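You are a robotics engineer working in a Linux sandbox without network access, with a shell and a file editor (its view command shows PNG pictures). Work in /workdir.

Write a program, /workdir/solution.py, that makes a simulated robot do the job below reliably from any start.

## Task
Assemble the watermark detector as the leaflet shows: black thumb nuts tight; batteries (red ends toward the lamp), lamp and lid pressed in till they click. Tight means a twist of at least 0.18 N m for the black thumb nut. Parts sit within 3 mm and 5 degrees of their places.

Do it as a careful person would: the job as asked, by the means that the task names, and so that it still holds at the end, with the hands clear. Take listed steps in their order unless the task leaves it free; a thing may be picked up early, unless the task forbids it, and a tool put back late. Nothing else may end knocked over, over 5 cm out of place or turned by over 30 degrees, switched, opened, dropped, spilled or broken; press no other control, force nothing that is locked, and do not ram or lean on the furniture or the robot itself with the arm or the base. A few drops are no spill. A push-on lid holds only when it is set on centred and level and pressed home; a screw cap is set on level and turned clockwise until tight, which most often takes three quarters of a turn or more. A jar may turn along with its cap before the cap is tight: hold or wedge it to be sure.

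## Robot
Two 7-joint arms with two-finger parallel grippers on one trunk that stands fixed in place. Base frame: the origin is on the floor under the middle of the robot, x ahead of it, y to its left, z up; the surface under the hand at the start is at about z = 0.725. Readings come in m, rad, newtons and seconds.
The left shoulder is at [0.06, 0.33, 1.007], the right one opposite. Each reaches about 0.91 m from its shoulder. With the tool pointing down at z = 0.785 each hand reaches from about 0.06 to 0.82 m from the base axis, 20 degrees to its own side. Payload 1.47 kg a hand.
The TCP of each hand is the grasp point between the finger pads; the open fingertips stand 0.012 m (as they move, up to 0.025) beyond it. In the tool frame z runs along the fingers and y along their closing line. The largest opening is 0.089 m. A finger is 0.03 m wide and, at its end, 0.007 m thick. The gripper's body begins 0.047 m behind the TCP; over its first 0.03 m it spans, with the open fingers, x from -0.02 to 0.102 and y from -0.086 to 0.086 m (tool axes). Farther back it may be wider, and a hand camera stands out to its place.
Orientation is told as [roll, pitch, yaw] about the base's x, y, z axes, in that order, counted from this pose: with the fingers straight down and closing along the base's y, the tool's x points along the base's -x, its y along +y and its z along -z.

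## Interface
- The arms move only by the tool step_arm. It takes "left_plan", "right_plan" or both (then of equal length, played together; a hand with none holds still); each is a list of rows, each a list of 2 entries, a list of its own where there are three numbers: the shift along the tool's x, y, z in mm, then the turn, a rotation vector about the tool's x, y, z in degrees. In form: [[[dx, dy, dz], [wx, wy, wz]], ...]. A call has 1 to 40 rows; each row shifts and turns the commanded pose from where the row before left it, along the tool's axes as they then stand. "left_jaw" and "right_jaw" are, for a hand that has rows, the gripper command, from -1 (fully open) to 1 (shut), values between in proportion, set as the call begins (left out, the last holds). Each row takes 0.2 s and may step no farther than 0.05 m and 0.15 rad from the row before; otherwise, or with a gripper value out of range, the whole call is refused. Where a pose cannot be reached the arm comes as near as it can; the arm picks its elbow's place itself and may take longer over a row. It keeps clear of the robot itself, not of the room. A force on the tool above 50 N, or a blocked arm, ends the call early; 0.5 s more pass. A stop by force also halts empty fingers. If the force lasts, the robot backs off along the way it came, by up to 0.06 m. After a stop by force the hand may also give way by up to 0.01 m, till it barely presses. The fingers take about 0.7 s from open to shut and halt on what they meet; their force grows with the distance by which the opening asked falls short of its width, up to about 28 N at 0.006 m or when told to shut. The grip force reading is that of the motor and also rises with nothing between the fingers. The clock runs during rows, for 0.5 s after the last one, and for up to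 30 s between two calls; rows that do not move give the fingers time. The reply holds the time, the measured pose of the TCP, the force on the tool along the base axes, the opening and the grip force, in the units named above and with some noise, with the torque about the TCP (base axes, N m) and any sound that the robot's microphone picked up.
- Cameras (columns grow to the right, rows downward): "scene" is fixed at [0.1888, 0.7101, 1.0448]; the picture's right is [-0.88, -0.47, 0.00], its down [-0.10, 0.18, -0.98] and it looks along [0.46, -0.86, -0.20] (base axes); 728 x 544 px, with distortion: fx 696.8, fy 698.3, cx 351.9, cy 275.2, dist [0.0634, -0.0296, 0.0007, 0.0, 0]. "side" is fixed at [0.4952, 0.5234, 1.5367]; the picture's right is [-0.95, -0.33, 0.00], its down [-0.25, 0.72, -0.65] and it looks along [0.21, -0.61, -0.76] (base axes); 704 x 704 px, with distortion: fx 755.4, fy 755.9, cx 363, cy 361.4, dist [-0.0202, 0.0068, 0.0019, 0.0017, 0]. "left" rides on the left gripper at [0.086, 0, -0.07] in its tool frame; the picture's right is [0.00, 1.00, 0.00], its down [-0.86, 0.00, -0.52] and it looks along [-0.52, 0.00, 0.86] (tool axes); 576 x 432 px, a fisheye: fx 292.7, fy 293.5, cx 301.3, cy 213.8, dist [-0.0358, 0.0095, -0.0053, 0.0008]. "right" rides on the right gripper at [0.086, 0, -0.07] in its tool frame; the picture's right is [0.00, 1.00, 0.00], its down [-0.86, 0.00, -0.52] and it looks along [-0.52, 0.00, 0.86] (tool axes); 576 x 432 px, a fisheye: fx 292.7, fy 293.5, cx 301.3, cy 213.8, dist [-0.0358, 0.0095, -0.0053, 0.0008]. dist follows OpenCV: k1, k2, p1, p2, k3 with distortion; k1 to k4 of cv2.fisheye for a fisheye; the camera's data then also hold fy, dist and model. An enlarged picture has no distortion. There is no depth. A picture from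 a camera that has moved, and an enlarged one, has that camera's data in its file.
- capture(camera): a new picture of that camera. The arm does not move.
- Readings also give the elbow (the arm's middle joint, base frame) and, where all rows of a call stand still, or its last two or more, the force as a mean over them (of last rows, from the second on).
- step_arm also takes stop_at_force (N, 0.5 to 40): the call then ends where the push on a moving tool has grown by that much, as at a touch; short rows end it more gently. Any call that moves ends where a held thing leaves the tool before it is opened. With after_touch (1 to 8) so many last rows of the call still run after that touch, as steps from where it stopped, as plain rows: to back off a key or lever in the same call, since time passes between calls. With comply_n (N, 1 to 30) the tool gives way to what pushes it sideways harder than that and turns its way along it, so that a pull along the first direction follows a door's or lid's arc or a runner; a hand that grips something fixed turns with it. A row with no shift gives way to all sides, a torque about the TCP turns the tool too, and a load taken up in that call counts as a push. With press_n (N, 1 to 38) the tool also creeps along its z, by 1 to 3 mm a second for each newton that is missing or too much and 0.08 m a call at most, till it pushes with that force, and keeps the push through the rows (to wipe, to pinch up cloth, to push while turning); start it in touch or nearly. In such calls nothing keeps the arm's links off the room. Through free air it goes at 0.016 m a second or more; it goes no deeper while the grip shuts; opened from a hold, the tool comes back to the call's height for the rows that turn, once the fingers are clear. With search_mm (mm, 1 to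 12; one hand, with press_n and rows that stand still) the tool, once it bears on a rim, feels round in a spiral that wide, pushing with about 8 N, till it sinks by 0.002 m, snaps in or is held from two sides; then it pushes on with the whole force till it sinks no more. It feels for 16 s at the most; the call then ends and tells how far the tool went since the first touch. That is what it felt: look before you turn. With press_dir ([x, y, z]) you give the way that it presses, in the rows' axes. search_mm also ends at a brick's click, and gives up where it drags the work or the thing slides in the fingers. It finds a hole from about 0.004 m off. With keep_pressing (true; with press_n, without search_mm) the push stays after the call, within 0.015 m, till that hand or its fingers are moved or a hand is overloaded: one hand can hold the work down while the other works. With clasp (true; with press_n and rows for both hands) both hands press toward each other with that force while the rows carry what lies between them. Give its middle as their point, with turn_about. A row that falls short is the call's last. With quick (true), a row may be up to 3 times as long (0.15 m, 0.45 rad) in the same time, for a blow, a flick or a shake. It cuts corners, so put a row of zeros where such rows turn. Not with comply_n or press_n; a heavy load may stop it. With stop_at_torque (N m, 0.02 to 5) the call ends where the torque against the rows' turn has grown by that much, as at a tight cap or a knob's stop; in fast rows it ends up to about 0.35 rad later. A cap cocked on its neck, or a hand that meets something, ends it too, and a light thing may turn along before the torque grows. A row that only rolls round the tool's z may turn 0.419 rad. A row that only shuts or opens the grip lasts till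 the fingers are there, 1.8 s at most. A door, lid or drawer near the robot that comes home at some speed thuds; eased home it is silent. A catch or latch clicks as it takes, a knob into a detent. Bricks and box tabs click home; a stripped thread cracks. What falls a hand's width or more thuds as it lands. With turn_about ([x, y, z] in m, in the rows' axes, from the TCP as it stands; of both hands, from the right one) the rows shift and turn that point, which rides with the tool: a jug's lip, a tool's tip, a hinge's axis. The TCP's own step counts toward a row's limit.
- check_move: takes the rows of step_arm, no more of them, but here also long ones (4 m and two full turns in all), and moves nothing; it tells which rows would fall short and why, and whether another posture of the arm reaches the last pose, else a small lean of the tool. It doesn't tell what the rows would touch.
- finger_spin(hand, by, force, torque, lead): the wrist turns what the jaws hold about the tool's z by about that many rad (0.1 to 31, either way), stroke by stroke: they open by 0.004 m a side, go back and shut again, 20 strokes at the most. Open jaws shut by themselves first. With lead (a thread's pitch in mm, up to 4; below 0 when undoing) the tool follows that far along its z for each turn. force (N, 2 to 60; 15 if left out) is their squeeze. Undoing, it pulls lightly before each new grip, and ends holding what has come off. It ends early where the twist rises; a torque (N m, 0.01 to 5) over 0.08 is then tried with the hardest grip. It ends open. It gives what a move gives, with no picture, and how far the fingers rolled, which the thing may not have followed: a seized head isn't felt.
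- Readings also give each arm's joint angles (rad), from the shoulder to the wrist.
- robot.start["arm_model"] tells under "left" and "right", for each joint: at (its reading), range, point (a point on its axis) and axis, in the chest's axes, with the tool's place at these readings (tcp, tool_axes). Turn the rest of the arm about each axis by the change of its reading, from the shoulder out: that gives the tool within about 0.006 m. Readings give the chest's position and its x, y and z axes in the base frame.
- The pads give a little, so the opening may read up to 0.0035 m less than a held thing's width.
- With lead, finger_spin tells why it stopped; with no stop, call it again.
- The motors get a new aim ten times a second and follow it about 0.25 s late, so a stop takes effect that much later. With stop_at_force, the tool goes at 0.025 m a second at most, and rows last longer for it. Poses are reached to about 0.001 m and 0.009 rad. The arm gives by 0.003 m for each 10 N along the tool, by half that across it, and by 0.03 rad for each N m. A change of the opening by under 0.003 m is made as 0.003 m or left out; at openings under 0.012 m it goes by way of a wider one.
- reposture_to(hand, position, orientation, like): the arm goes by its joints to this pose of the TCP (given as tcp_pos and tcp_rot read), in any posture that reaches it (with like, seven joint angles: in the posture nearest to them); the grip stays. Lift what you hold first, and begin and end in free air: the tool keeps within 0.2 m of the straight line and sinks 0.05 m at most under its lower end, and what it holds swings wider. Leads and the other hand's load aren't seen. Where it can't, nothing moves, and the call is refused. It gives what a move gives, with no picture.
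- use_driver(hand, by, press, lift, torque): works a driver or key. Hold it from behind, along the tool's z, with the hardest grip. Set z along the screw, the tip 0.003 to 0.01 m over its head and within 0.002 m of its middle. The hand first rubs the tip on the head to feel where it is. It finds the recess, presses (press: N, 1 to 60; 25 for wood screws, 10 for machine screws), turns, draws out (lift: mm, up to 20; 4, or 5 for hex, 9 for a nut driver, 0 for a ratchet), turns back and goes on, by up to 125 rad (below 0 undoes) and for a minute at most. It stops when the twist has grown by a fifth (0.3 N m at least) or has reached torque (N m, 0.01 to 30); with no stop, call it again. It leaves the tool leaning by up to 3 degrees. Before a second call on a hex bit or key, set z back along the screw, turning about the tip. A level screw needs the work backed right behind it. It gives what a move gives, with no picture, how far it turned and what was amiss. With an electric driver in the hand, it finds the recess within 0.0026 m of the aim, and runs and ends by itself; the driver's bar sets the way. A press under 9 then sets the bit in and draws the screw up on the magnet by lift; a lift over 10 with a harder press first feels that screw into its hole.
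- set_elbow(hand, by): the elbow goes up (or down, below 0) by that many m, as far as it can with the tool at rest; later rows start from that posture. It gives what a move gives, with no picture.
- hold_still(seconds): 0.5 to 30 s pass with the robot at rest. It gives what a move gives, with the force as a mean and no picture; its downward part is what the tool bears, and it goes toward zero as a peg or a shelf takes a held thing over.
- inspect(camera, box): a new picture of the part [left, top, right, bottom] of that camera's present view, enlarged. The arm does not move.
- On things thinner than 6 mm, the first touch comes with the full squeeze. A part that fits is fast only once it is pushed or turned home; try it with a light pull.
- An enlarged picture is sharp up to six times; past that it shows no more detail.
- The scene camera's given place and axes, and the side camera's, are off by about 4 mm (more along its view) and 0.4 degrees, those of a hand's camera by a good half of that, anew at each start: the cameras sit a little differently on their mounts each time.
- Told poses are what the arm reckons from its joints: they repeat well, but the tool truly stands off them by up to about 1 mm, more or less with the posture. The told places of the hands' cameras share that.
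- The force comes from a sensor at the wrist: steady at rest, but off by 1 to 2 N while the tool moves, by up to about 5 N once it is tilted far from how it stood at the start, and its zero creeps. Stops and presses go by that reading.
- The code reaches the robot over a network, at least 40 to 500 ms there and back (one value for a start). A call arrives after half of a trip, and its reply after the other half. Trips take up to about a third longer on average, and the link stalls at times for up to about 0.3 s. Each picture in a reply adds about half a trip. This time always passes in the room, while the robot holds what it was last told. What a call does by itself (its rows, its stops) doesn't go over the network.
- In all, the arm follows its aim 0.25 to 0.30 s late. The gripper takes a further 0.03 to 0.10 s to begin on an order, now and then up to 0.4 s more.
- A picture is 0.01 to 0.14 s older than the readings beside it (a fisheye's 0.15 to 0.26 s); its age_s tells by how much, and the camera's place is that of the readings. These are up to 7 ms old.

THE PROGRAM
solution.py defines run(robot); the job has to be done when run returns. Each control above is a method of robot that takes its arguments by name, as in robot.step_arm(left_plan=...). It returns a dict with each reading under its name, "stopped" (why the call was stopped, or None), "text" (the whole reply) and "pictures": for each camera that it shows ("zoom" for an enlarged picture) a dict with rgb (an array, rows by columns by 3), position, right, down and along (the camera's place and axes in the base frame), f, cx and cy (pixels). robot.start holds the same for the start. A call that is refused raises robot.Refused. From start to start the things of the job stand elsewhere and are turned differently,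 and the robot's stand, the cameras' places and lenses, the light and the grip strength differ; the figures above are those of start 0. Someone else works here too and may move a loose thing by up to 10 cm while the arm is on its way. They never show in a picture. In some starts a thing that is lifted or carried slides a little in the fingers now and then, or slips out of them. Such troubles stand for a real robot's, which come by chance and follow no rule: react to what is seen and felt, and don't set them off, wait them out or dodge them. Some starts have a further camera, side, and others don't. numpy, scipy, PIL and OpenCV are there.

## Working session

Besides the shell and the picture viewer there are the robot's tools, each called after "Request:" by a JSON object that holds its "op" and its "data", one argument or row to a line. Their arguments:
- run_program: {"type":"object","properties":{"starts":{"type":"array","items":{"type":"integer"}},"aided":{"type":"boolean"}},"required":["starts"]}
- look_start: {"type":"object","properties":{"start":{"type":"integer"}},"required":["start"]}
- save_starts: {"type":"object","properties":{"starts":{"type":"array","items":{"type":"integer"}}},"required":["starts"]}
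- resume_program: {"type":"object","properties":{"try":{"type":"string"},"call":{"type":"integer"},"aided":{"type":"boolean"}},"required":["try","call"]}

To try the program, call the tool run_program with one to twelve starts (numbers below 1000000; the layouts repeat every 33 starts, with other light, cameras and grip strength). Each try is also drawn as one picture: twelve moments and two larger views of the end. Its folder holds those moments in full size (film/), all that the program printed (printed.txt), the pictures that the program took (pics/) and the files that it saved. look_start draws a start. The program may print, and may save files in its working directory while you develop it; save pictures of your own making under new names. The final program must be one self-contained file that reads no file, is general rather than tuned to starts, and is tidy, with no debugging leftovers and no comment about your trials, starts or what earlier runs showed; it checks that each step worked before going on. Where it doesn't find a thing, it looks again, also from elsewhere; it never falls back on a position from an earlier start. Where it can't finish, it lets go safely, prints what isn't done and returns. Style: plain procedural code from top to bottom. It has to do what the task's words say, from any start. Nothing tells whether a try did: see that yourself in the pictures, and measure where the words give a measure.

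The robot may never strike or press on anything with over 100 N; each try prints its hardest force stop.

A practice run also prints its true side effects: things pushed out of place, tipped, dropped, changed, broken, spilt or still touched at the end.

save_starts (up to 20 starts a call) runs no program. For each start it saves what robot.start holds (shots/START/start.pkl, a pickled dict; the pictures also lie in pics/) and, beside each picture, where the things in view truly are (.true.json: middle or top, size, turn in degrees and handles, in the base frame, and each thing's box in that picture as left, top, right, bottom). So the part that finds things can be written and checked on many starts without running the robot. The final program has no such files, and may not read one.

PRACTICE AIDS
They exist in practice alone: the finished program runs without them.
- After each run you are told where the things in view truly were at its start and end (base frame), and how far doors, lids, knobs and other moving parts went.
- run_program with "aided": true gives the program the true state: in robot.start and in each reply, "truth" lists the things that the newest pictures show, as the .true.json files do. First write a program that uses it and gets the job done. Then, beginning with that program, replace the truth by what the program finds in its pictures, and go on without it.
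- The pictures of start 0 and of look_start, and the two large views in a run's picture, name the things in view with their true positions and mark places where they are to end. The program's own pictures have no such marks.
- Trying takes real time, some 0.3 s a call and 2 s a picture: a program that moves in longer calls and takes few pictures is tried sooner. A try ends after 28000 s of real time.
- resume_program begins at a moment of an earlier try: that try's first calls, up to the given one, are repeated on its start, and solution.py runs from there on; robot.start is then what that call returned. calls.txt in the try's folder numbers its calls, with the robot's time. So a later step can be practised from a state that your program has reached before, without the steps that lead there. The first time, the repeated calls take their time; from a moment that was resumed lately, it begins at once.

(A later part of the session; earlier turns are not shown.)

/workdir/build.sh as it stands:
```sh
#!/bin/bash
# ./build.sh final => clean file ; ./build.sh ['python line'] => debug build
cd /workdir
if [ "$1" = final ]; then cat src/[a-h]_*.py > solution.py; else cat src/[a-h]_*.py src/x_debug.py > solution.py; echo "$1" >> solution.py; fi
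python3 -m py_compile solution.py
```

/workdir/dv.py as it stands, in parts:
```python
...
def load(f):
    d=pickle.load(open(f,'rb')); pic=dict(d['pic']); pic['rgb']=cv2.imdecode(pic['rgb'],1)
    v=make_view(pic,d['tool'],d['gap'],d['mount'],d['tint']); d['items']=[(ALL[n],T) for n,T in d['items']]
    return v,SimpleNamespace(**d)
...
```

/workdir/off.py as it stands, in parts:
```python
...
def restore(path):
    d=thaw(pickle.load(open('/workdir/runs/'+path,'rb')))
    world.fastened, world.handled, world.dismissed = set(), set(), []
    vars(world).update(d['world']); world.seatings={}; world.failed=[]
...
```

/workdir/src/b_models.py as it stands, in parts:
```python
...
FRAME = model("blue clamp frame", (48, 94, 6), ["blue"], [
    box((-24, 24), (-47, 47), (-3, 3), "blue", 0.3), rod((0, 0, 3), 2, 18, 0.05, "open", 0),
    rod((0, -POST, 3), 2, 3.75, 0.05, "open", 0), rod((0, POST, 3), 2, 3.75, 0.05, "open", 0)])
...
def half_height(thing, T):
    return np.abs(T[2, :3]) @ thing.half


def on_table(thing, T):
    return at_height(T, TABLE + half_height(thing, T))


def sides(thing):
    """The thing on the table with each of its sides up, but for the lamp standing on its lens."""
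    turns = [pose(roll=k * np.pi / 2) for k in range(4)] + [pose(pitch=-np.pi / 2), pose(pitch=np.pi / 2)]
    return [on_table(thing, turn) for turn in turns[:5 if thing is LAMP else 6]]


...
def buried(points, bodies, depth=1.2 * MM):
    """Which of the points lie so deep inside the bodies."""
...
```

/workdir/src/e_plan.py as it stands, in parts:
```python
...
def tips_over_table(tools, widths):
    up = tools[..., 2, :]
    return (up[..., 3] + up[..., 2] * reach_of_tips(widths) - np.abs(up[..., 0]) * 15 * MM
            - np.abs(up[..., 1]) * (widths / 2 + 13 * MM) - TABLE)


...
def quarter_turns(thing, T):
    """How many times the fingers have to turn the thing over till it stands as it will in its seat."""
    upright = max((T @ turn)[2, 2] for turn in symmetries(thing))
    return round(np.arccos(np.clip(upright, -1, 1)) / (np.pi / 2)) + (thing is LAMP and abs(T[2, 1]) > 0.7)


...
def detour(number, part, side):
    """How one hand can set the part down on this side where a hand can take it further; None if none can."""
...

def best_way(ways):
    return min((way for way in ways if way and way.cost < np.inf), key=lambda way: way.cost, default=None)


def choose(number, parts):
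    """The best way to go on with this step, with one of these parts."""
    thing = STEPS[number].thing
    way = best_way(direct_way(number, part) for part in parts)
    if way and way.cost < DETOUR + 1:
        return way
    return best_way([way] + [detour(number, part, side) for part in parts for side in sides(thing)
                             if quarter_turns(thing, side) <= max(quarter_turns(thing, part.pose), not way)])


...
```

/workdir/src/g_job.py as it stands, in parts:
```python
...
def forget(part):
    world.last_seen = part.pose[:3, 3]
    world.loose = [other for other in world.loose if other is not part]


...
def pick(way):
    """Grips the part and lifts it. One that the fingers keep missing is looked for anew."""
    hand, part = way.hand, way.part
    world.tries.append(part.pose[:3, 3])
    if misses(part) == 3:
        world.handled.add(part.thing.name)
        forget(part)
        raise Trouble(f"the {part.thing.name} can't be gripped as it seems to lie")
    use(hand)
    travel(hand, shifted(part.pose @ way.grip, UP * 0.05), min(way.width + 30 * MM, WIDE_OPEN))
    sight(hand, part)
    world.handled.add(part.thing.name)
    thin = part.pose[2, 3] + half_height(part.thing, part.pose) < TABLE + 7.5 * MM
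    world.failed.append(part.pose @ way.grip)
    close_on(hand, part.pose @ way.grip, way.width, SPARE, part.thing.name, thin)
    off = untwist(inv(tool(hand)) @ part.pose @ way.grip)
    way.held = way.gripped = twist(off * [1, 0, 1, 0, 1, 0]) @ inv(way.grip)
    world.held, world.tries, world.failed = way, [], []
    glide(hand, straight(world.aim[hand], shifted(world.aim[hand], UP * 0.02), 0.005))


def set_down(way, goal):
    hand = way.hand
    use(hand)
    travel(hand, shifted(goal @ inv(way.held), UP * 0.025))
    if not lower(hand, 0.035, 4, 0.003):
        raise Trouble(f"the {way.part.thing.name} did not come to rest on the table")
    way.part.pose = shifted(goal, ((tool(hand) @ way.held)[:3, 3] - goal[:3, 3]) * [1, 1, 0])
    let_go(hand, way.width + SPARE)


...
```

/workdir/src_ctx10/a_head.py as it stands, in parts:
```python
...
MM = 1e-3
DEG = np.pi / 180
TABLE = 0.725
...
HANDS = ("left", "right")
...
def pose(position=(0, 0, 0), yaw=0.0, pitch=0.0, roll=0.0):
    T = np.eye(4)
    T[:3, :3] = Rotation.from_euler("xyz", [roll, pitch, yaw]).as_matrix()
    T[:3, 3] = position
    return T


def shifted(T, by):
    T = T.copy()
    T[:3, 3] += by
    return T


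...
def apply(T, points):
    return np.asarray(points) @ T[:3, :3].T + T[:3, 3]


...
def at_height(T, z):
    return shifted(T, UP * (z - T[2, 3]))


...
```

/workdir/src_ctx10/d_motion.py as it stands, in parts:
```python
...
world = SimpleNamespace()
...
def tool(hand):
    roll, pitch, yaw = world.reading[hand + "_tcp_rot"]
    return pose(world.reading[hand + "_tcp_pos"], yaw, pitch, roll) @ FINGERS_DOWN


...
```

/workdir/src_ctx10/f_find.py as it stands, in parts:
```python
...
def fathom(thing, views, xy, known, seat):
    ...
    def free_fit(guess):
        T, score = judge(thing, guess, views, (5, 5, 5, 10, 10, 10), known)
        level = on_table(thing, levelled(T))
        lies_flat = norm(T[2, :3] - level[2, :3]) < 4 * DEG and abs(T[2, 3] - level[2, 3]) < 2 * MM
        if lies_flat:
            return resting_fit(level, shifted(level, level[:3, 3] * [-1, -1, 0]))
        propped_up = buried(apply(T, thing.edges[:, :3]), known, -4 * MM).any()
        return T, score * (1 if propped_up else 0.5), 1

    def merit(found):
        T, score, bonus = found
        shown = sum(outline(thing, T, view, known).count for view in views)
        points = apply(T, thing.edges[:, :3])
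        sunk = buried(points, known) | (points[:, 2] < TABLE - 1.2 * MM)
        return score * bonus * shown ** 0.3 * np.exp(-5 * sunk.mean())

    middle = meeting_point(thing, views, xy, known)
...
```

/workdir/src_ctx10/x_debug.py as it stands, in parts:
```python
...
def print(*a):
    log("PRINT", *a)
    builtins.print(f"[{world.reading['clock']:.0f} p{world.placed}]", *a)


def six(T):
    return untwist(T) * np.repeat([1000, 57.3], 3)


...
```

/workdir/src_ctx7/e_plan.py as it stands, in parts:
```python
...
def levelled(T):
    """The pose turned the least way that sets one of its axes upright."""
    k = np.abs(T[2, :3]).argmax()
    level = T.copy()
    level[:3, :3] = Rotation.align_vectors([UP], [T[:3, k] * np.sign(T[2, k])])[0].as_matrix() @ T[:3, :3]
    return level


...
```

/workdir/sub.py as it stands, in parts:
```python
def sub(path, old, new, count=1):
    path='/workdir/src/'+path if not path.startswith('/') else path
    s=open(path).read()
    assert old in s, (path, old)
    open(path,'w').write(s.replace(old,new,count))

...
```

View /tmp/m.png

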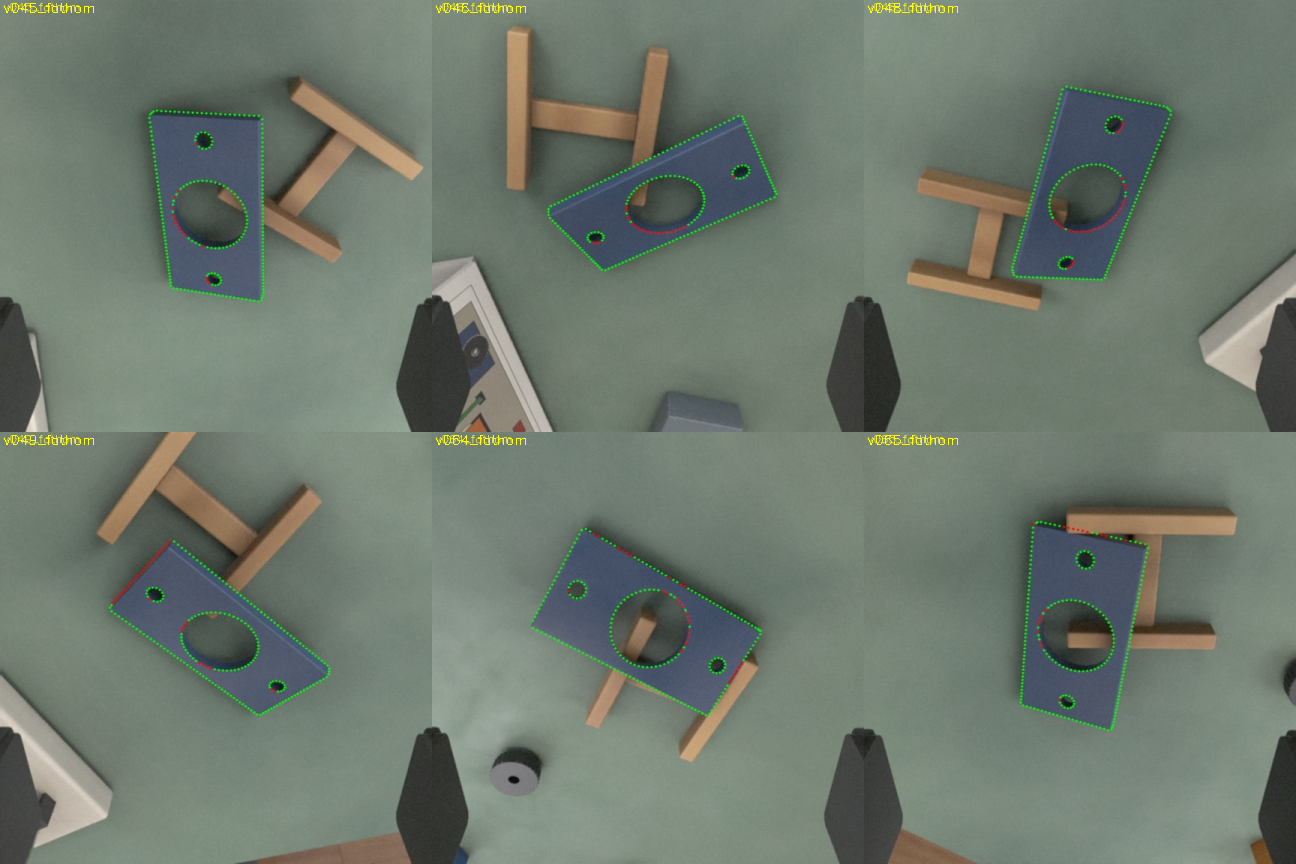

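```bash
cd /workdir && PYTHONPATH=. python3 - <<'E'
from sub import sub
sub('b_models.py', '''def sides(thing):
''', '''def flattened(thing, T):
    """The thing at T let down flat, to the height of its lowest point."""
    flat = levelled(T)
    return at_height(flat, max(T[2, 3] - half_height(thing, T), TABLE) + half_height(thing, flat))


def sides(thing):
''')
sub('e_plan.py', '''def best_way(ways):
''', '''def plucking(number, part):
    """How one hand can take a leaning part as if it lay flat, and lay it down in the open; None if none can."""
    leaning, flat = part.pose, flattened(part.thing, part.pose)
    if np.abs(leaning[2, :3]).max() < np.cos(26 * DEG):
        return None
    part.pose = flat
    way = detour(number, part, on_table(part.thing, shifted(flat, -flat[:3, 3])))
    part.pose = leaning
    if way:
        way.grip, way.goal = inv(leaning) @ flat @ way.grip, way.goal @ inv(flat) @ leaning
    return way


def best_way(ways):
''')
sub('e_plan.py', '''    return best_way([way] + [detour(number, part, side) for part in parts for side in sides(thing)
                             if quarter_turns(thing, side) <= max(quarter_turns(thing, part.pose), not way)])
''', '''    way = best_way([way] + [detour(number, part, side) for part in parts for side in sides(thing)
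                            if quarter_turns(thing, side) <= max(quarter_turns(thing, part.pose), not way)])
    return way or best_way(plucking(number, part) for part in parts)
''')
sub('g_job.py', '''    thin = part.pose[2, 3] + half_height(part.thing, part.pose) < TABLE + 7.5 * MM
''', '''    flat = flattened(part.thing, part.pose)
    thin = flat[2, 3] + half_height(part.thing, flat) < TABLE + 7.5 * MM
''')
sub('g_job.py', '''    way.part.pose = shifted(goal, ((tool(hand) @ way.held)[:3, 3] - goal[:3, 3]) * [1, 1, 0])
''', '''    way.part.pose = on_table(way.part.thing, levelled(shifted(goal, (tool(hand) @ way.held - goal)[:3, 3])))
''')
sub('f_find.py', '''        propped_up = buried(apply(T, thing.edges[:, :3]), known, -4 * MM).any()
        return T, score * (1 if propped_up else 0.5), 1
''', '''        points = apply(T, thing.edges[:, :3])
        propped_up, grounded = buried(points, known, -4 * MM).any(), points[:, 2].min() < TABLE + 2 * MM
        return T, score * (1 if propped_up else 0.7 if grounded else 0.5), 1
''')
E
grep -n "way\|SHOVE" runs/043_start214/log.txt | sed 's/array//g; s/  */ /g' | cut -c1-200 | sed -n 4,16p
cat > t29.py <<'E'
exec(open('/workdir/off.py').read())
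for f in ('v045','v048','v064'):
    restore('043_start214/cp_2.pk'); world.tries=[]
    v,d=load('runs/043_start214/'+f+'_fathom.pkl')
    T=[T for th,T in d.items if th is FRAME][0]
    part=[p for p in world.loose if p.thing is FRAME][0]; part.pose=T
    t=time.time(); w=choose(2,[part])
    print(f, time.time()-t, w and (w.hand,w.cost,six(w.grip),w.goal is not None and w.goal[:3,3], six(T@w.grip), tips_over_table(T@w.grip,w.width)/MM))
E
python3 t29.py
```

```text
49:[89 #52] PRINT Trouble: the right hand was stopped on its way (stopped in row 13 (right hand): the held thing left the tool; the commanded pose is now the measured one)
55:[106 #61] way ('right', np.float64(0.78), 'w', 40, 'grip', ([ 0. , 0. , 21.39, 127.29, -127.29, -0. ]), 'part', ([ 474.66, -130.56, 729. ]), 'goal', None)
67:[158 #85] way ('right', np.float64(0.26), 'w', 40, 'grip', ([ 0. , 0. , 20.89, 127.29, -127.29, 0. ]), 'part', ([ 502.83, -298.83, 735. ]), 'goal', None)
78:[196 #109] way ('right', np.float64(0.25), 'w', 48, 'grip', ([ 0. , 0. , 12.92, 127.29, -127.29, -0. ]), 'part', ([ 669.77, -187.58, 740. ]), 'goal', None)
83:[214 #119] PRINT Trouble: the right hand was stopped on its way (stopped in row 6 (right hand): the held thing left the tool; the commanded pose is now the measured one)
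89:[231 #128] way None
90:[231 #128] way None
91:[231 #128] SHOVE blue clamp frame [ 639.37 -141.98 734.48] ('right', np.float64(3.91), ([ 696.84, -120.86, 764.52]), ([-161.11, -35.62, 0. ]))
105:[370 #162] way None
106:[370 #162] way None
107:[370 #162] SHOVE blue clamp frame [ 515.77 -185.85 734.47] ('right', np.float64(1.82), ([ 534.52, -126.49, 750.26]), ([-10.54, -33.37, 0. ]))
115:[441 #182] way None
116:[441 #182] way None
v045 0.2229464054107666 ('right', np.float64(6.118304725435847), array([  -4.73,  -31.98,   15.77, -118.34,  118.34,  -17.43]), array([ 0.6 , -0.07,  0.73]), array([ 669.32, -130.7 ,  750.92,  177.1 ,   32.24,    0.  ]), np.float64(3.0000000000000027))
v048 0.22168803215026855 ('right', np.float64(3.089317378965621), array([  -4.65,    0.05,   15.15, -118.19,  118.19,  -17.94]), array([ 0.6 , -0.07,  0.74]), array([ 515.67, -185.62,  751.04, -173.  ,  -49.76,   -0.  ]), np.float64(3.1294354608711883))
v064 0.2213153839111328 ('right', np.float64(3.089209902122716), array([  -4.61,   -0.05,   15.28, -118.19,  118.19,  -17.24]), array([ 0.61, -0.07,  0.73]), array([ 525.06, -203.45,  751.06, -173.47,  -48.08,    0.  ]), np.float64(3.144729378621758))
```

```bash
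cd /workdir && sed -n 82,88p runs/043_start214/log.txt | cut -c1-150; cat > res.sh <<'E'
#!/bin/bash
# res.sh CHECKPOINT CALL THING HAND : resume after a drop of THING
./build.sh "RESUME = '$1'
_r = restore
def restore(robot, path):
    _r(robot, path); world.reading = robot.start; world.aim = {h: tool(h) for h in HANDS}; world.robot.n = $2
    part = [p for p in world.loose if p.thing is $3][0]; world.handled.add($3.name); part.pose = tool('$4'); forget(part); world.active = '$4'
$5"
E
chmod +x res.sh; ./res.sh 043_start214/cp_2.pk 122 FRAME right "STOP_AT = 3"; grep -n "STOP_AT" src/x_debug.py
```

```text
[214 #119]     play right 19 {} tcp [ 658.3 -175.8  875. ] F [-0.1, 0.1, 0.5] T [-0.01, 0.0, -0.01] gap 0.0 gf 22.3 j7 0.50 ['stopped in row 6 (right 
[214 #119] PRINT Trouble: the right hand was stopped on its way (stopped in row 6 (right hand): the held thing left the tool; the commanded pose is no
[218 #122] STEP 2 blue clamp frame
[222 #124]   wide v044_wide
[222 #124]   calibrated  right ['right'] [ 0.54  0.82 -2.5   0.18  0.08  0.04]
[231 #128]   fathom ['v045_fathom', 'v046_fathom'] blue clamp frame [ 646.3 -143. ] score 0.9041 (array([ 639.37, -141.98,  734.48]), 'up', array([-0.
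[231 #128]   FOUND blue clamp frame [ 639.37 -141.98  734.48] 111
5:SHOWN, LOGF, RESUME, STOP_AT, TROUBLES, LAST = [0], open("log.txt", "w"), None, None, [], {}
156:    if number == STOP_AT:
```

Request:
{"op": "resume_program", "data": {
  "try": "043_start214",
  "call": 122
}}

```text
start 214: the program ran to its end; ended at 315 s after 42 calls; force stops 0; side effects: none; picture: runs/044_start214/film.png
truly, at the start (base frame, m): detector base middle [0.458, 0.016, 0.758], turned -77.0 degrees; stamp plate middle [0.516, -0.155, 0.729], turned -83.0 degrees; clear acrylic block middle [0.504, -0.3, 0.735], turned -103.0 degrees; blue clamp frame middle [0.67, -0.182, 0.74], turned -105.0 degrees; green filter slide middle [0.657, 0.23, 0.756], turned -99.0 degrees; black thumb nut middle [0.574, -0.312, 0.731], turned 7.0 degrees; black thumb nut middle [0.697, -0.315, 0.731], turned -42.0 degrees; orange lamp plug middle [0.589, 0.217, 0.741], turned -33.0 degrees; battery middle [0.61, 0.316, 0.736], turned -101.0 degrees; battery middle [0.661, 0.306, 0.736], turned -101.0 degrees; grey battery lid middle [0.643, 0.036, 0.734], turned 67.0 degrees; filter holder middle [0.657, 0.23, 0.735], turned -9.0 degrees; battery rest middle [0.634, 0.311, 0.729], turned -101.0 degrees; frame rest middle [0.67, -0.182, 0.731], turned -105.0 degrees; orange index tab middle [0.47, -0.405, 0.738], turned -99.0 degrees; purple index tab middle [0.545, -0.405, 0.738], turned -81.0 degrees
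truly, at the end (base frame, m): detector base middle [0.458, 0.016, 0.758], turned -77.0 degrees; stamp plate middle [0.472, -0.045, 0.751], turned 103.0 degrees; clear acrylic block middle [0.472, -0.045, 0.765], turned -77.0 degrees; blue clamp frame middle [0.472, -0.044, 0.778], turned 103.0 degrees; green filter slide middle [0.657, 0.23, 0.756], turned -99.0 degrees; black thumb nut middle [0.574, -0.312, 0.731], turned 7.0 degrees; black thumb nut middle [0.697, -0.315, 0.731], turned -42.0 degrees; orange lamp plug middle [0.589, 0.217, 0.741], turned -33.0 degrees; battery middle [0.61, 0.316, 0.736], turned -101.0 degrees; battery middle [0.661, 0.306, 0.736], turned -101.0 degrees; grey battery lid middle [0.643, 0.036, 0.734], turned 67.0 degrees; frame rest middle [0.67, -0.183, 0.731], turned -105.0 degrees; filter holder middle [0.657, 0.23, 0.735], turned -9.0 degrees; leaflet middle [0.82, 0.1, 0.858], turned -86.0 degrees; orange index tab middle [0.47, -0.405, 0.738], turned -99.0 degrees; purple index tab middle [0.545, -0.405, 0.738], turned -81.0 degrees
```

```bash
cd /workdir && sed 's/array//g; s/np.float64//g; s/  */ /g' runs/044_start214/log.txt | grep -v "calibrated\|wide" | cut -c1-200 | head -16
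```

```text
[218 #122] STEP 2 blue clamp frame
[218 #122] CHECKPOINT 2 call 122
[231 #128] fathom ['v002_fathom', 'v003_fathom'] blue clamp frame [ 646.3 -143.1] score 0.9168 (([ 639.48, -141.99, 734.78]), 'up', ([-0.29, -0. , 0.96]), 'heading', 111)
[231 #128] FOUND blue clamp frame [ 639.48 -141.99 734.78] 111
[231 #128] way ('right', (6.14), 'w', 48, 'grip', ([ -4.68, -32.03, 15.38, -118.16, 118.16, -17.45]), 'part', ([ 639.48, -141.99, 734.78]), 'goal', (([605., -70.]), -109))
[247 #130] sight v004_sight blue clamp frame [0.95 0.94] at [ 639.28 -142.12 734.94] 111 base None
[255 #135] play right 7 {'stop_at_force': 2.5} tcp [ 668.8 -131. 747.6] F [-0.1, 0.2, 0.3] T [-0.02, -0.03, -0.01] gap 0.052 gf 0.1 j7 0.00 ['stopped in row 5 (right hand): the force on the tool chang
[255 #135] lowered True (0.007, 2.5, 0.001) tcp [ 668.8 -131. 747.6] F [-0.1, 0.2, 0.3] T [-0.02, -0.03, -0.01] gap 0.052 gf 0.1 j7 0.00 
[257 #136] closed tcp [ 668.8 -131. 748.7] F [-0.2, -0.2, 2.6] T [-0.04, 0.02, 0.0] gap 0.0476 gf 26.7 j7 0.00
[269 #139] play right 12 {'stop_at_force': 4} tcp [576.5 -58.9 748.6] F [0.0, 0.3, 0.7] T [-0.07, -0.01, -0.03] gap 0.0476 gf 26.7 j7 -2.02 ['stopped in row 11 (right hand): the force on the tool chan
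[269 #139] lowered True (0.035, 4, 0.003) tcp [576.5 -58.9 748.6] F [0.0, 0.3, 0.7] T [-0.07, -0.01, -0.03] gap 0.0476 gf 26.7 j7 -2.02 
[273 #141] way ('right', (0.09), 'w', 48, 'grip', ([ 0. , 0. , 22.92, 127.29, 127.29, 0. ]), 'part', ([606.18, -69.47, 728. ]), 'goal', None)
[280 #143] sight v005_sight blue clamp frame [0.98 0.97 0.97] at [606.58 -69.41 728.08] -110 base None
[289 #148] play right 8 {'stop_at_force': 2.5} tcp [606.3 -69.6 747.5] F [0.0, 0.2, 0.9] T [-0.02, -0.01, -0.02] gap 0.052 gf 0.0 j7 0.81 ['stopped in row 6 (right hand): the force on the tool changed
[289 #148] lowered True (0.007, 2.5, 0.001) tcp [606.3 -69.6 747.5] F [0.0, 0.2, 0.9] T [-0.02, -0.01, -0.02] gap 0.052 gf 0.0 j7 0.81 
[291 #149] closed tcp [606.8 -69.3 748.3] F [-0.7, -0.1, 3.0] T [-0.03, -0.01, -0.01] gap 0.0481 gf 26.6 j7 0.81
```

```bash
cd /workdir && cp -r src src_ctx11 && cat drop.py
```

```text
ATTEMPTS = 9
run_down = tighten = lambda *a: None
real_insert, DROPPED = insert, []


def insert(number, way):
    if DROPPED.count(STEPS[number]) >= TIMES:
        return real_insert(number, way)
    DROPPED.append(STEPS[number])
    rng = np.random.default_rng(int(world.reading["clock"] * 1000))
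    hand = way.hand
    path = route(hand, shifted(world.base @ way.seat @ inv(way.held), UP * (STEPS[number].rim + 30) * MM))
    k = int(rng.uniform(*SPAN) * len(path))
    play(hand, path[:k] or path[:1])
    play(hand, path[k:k + 2], min(way.width + 14 * MM, WIDE_OPEN), settle=2)
    play(hand, [], 0.0, settle=1)
    raise Trouble(f"DROP {way.part.thing.name} {k}/{len(path)}")


def run(robot):
    try:
        STEPS[:] = [STEPS[k] for k in KEEP[int(robot.start["left_tcp_pos"][0] * 10000) % len(KEEP)]]
        begin(Counting(robot))
        persist(prepare)
        while world.placed < len(STEPS):
            n = world.placed
            if not persist(carry_out, n):
                print("GIVEN UP", STEPS[n].thing.name)
                checkpoint(f"fail{n}")
                persist(recover)
                if world.placed == n:
                    gone = [p for p in world.loose if p.thing is STEPS[n].thing][:1]
                    world.stands += [(p.thing.solids, p.pose) for p in gone]
                    world.loose = [p for p in world.loose if not any(p is g for g in gone)]
                    STEPS.pop(n)
                    world.seatings = {}
                world.tries = []
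        persist(clear_hands)
    except Exception:
        print(traceback.format_exc()[-900:])
```

```bash
cd /workdir && ./build.sh "$(cat drop.py)
TIMES, SPAN, KEEP = 1, (0.15, 0.45), [[0, 1, 2, 3, 5, 6, 7, 8, 9]]
def print(*a):
    log('PRINT', *a)
    if 'GIVEN' in a[0] or 'Traceback' in a[0] or 'line' in a[0]: builtins.print(*a)" && tail -5 solution.py
```

```text
        print(traceback.format_exc()[-900:])
TIMES, SPAN, KEEP = 1, (0.15, 0.45), [[0, 1, 2, 3, 5, 6, 7, 8, 9]]
def print(*a):
    log('PRINT', *a)
    if 'GIVEN' in a[0] or 'Traceback' in a[0] or 'line' in a[0]: builtins.print(*a)
```

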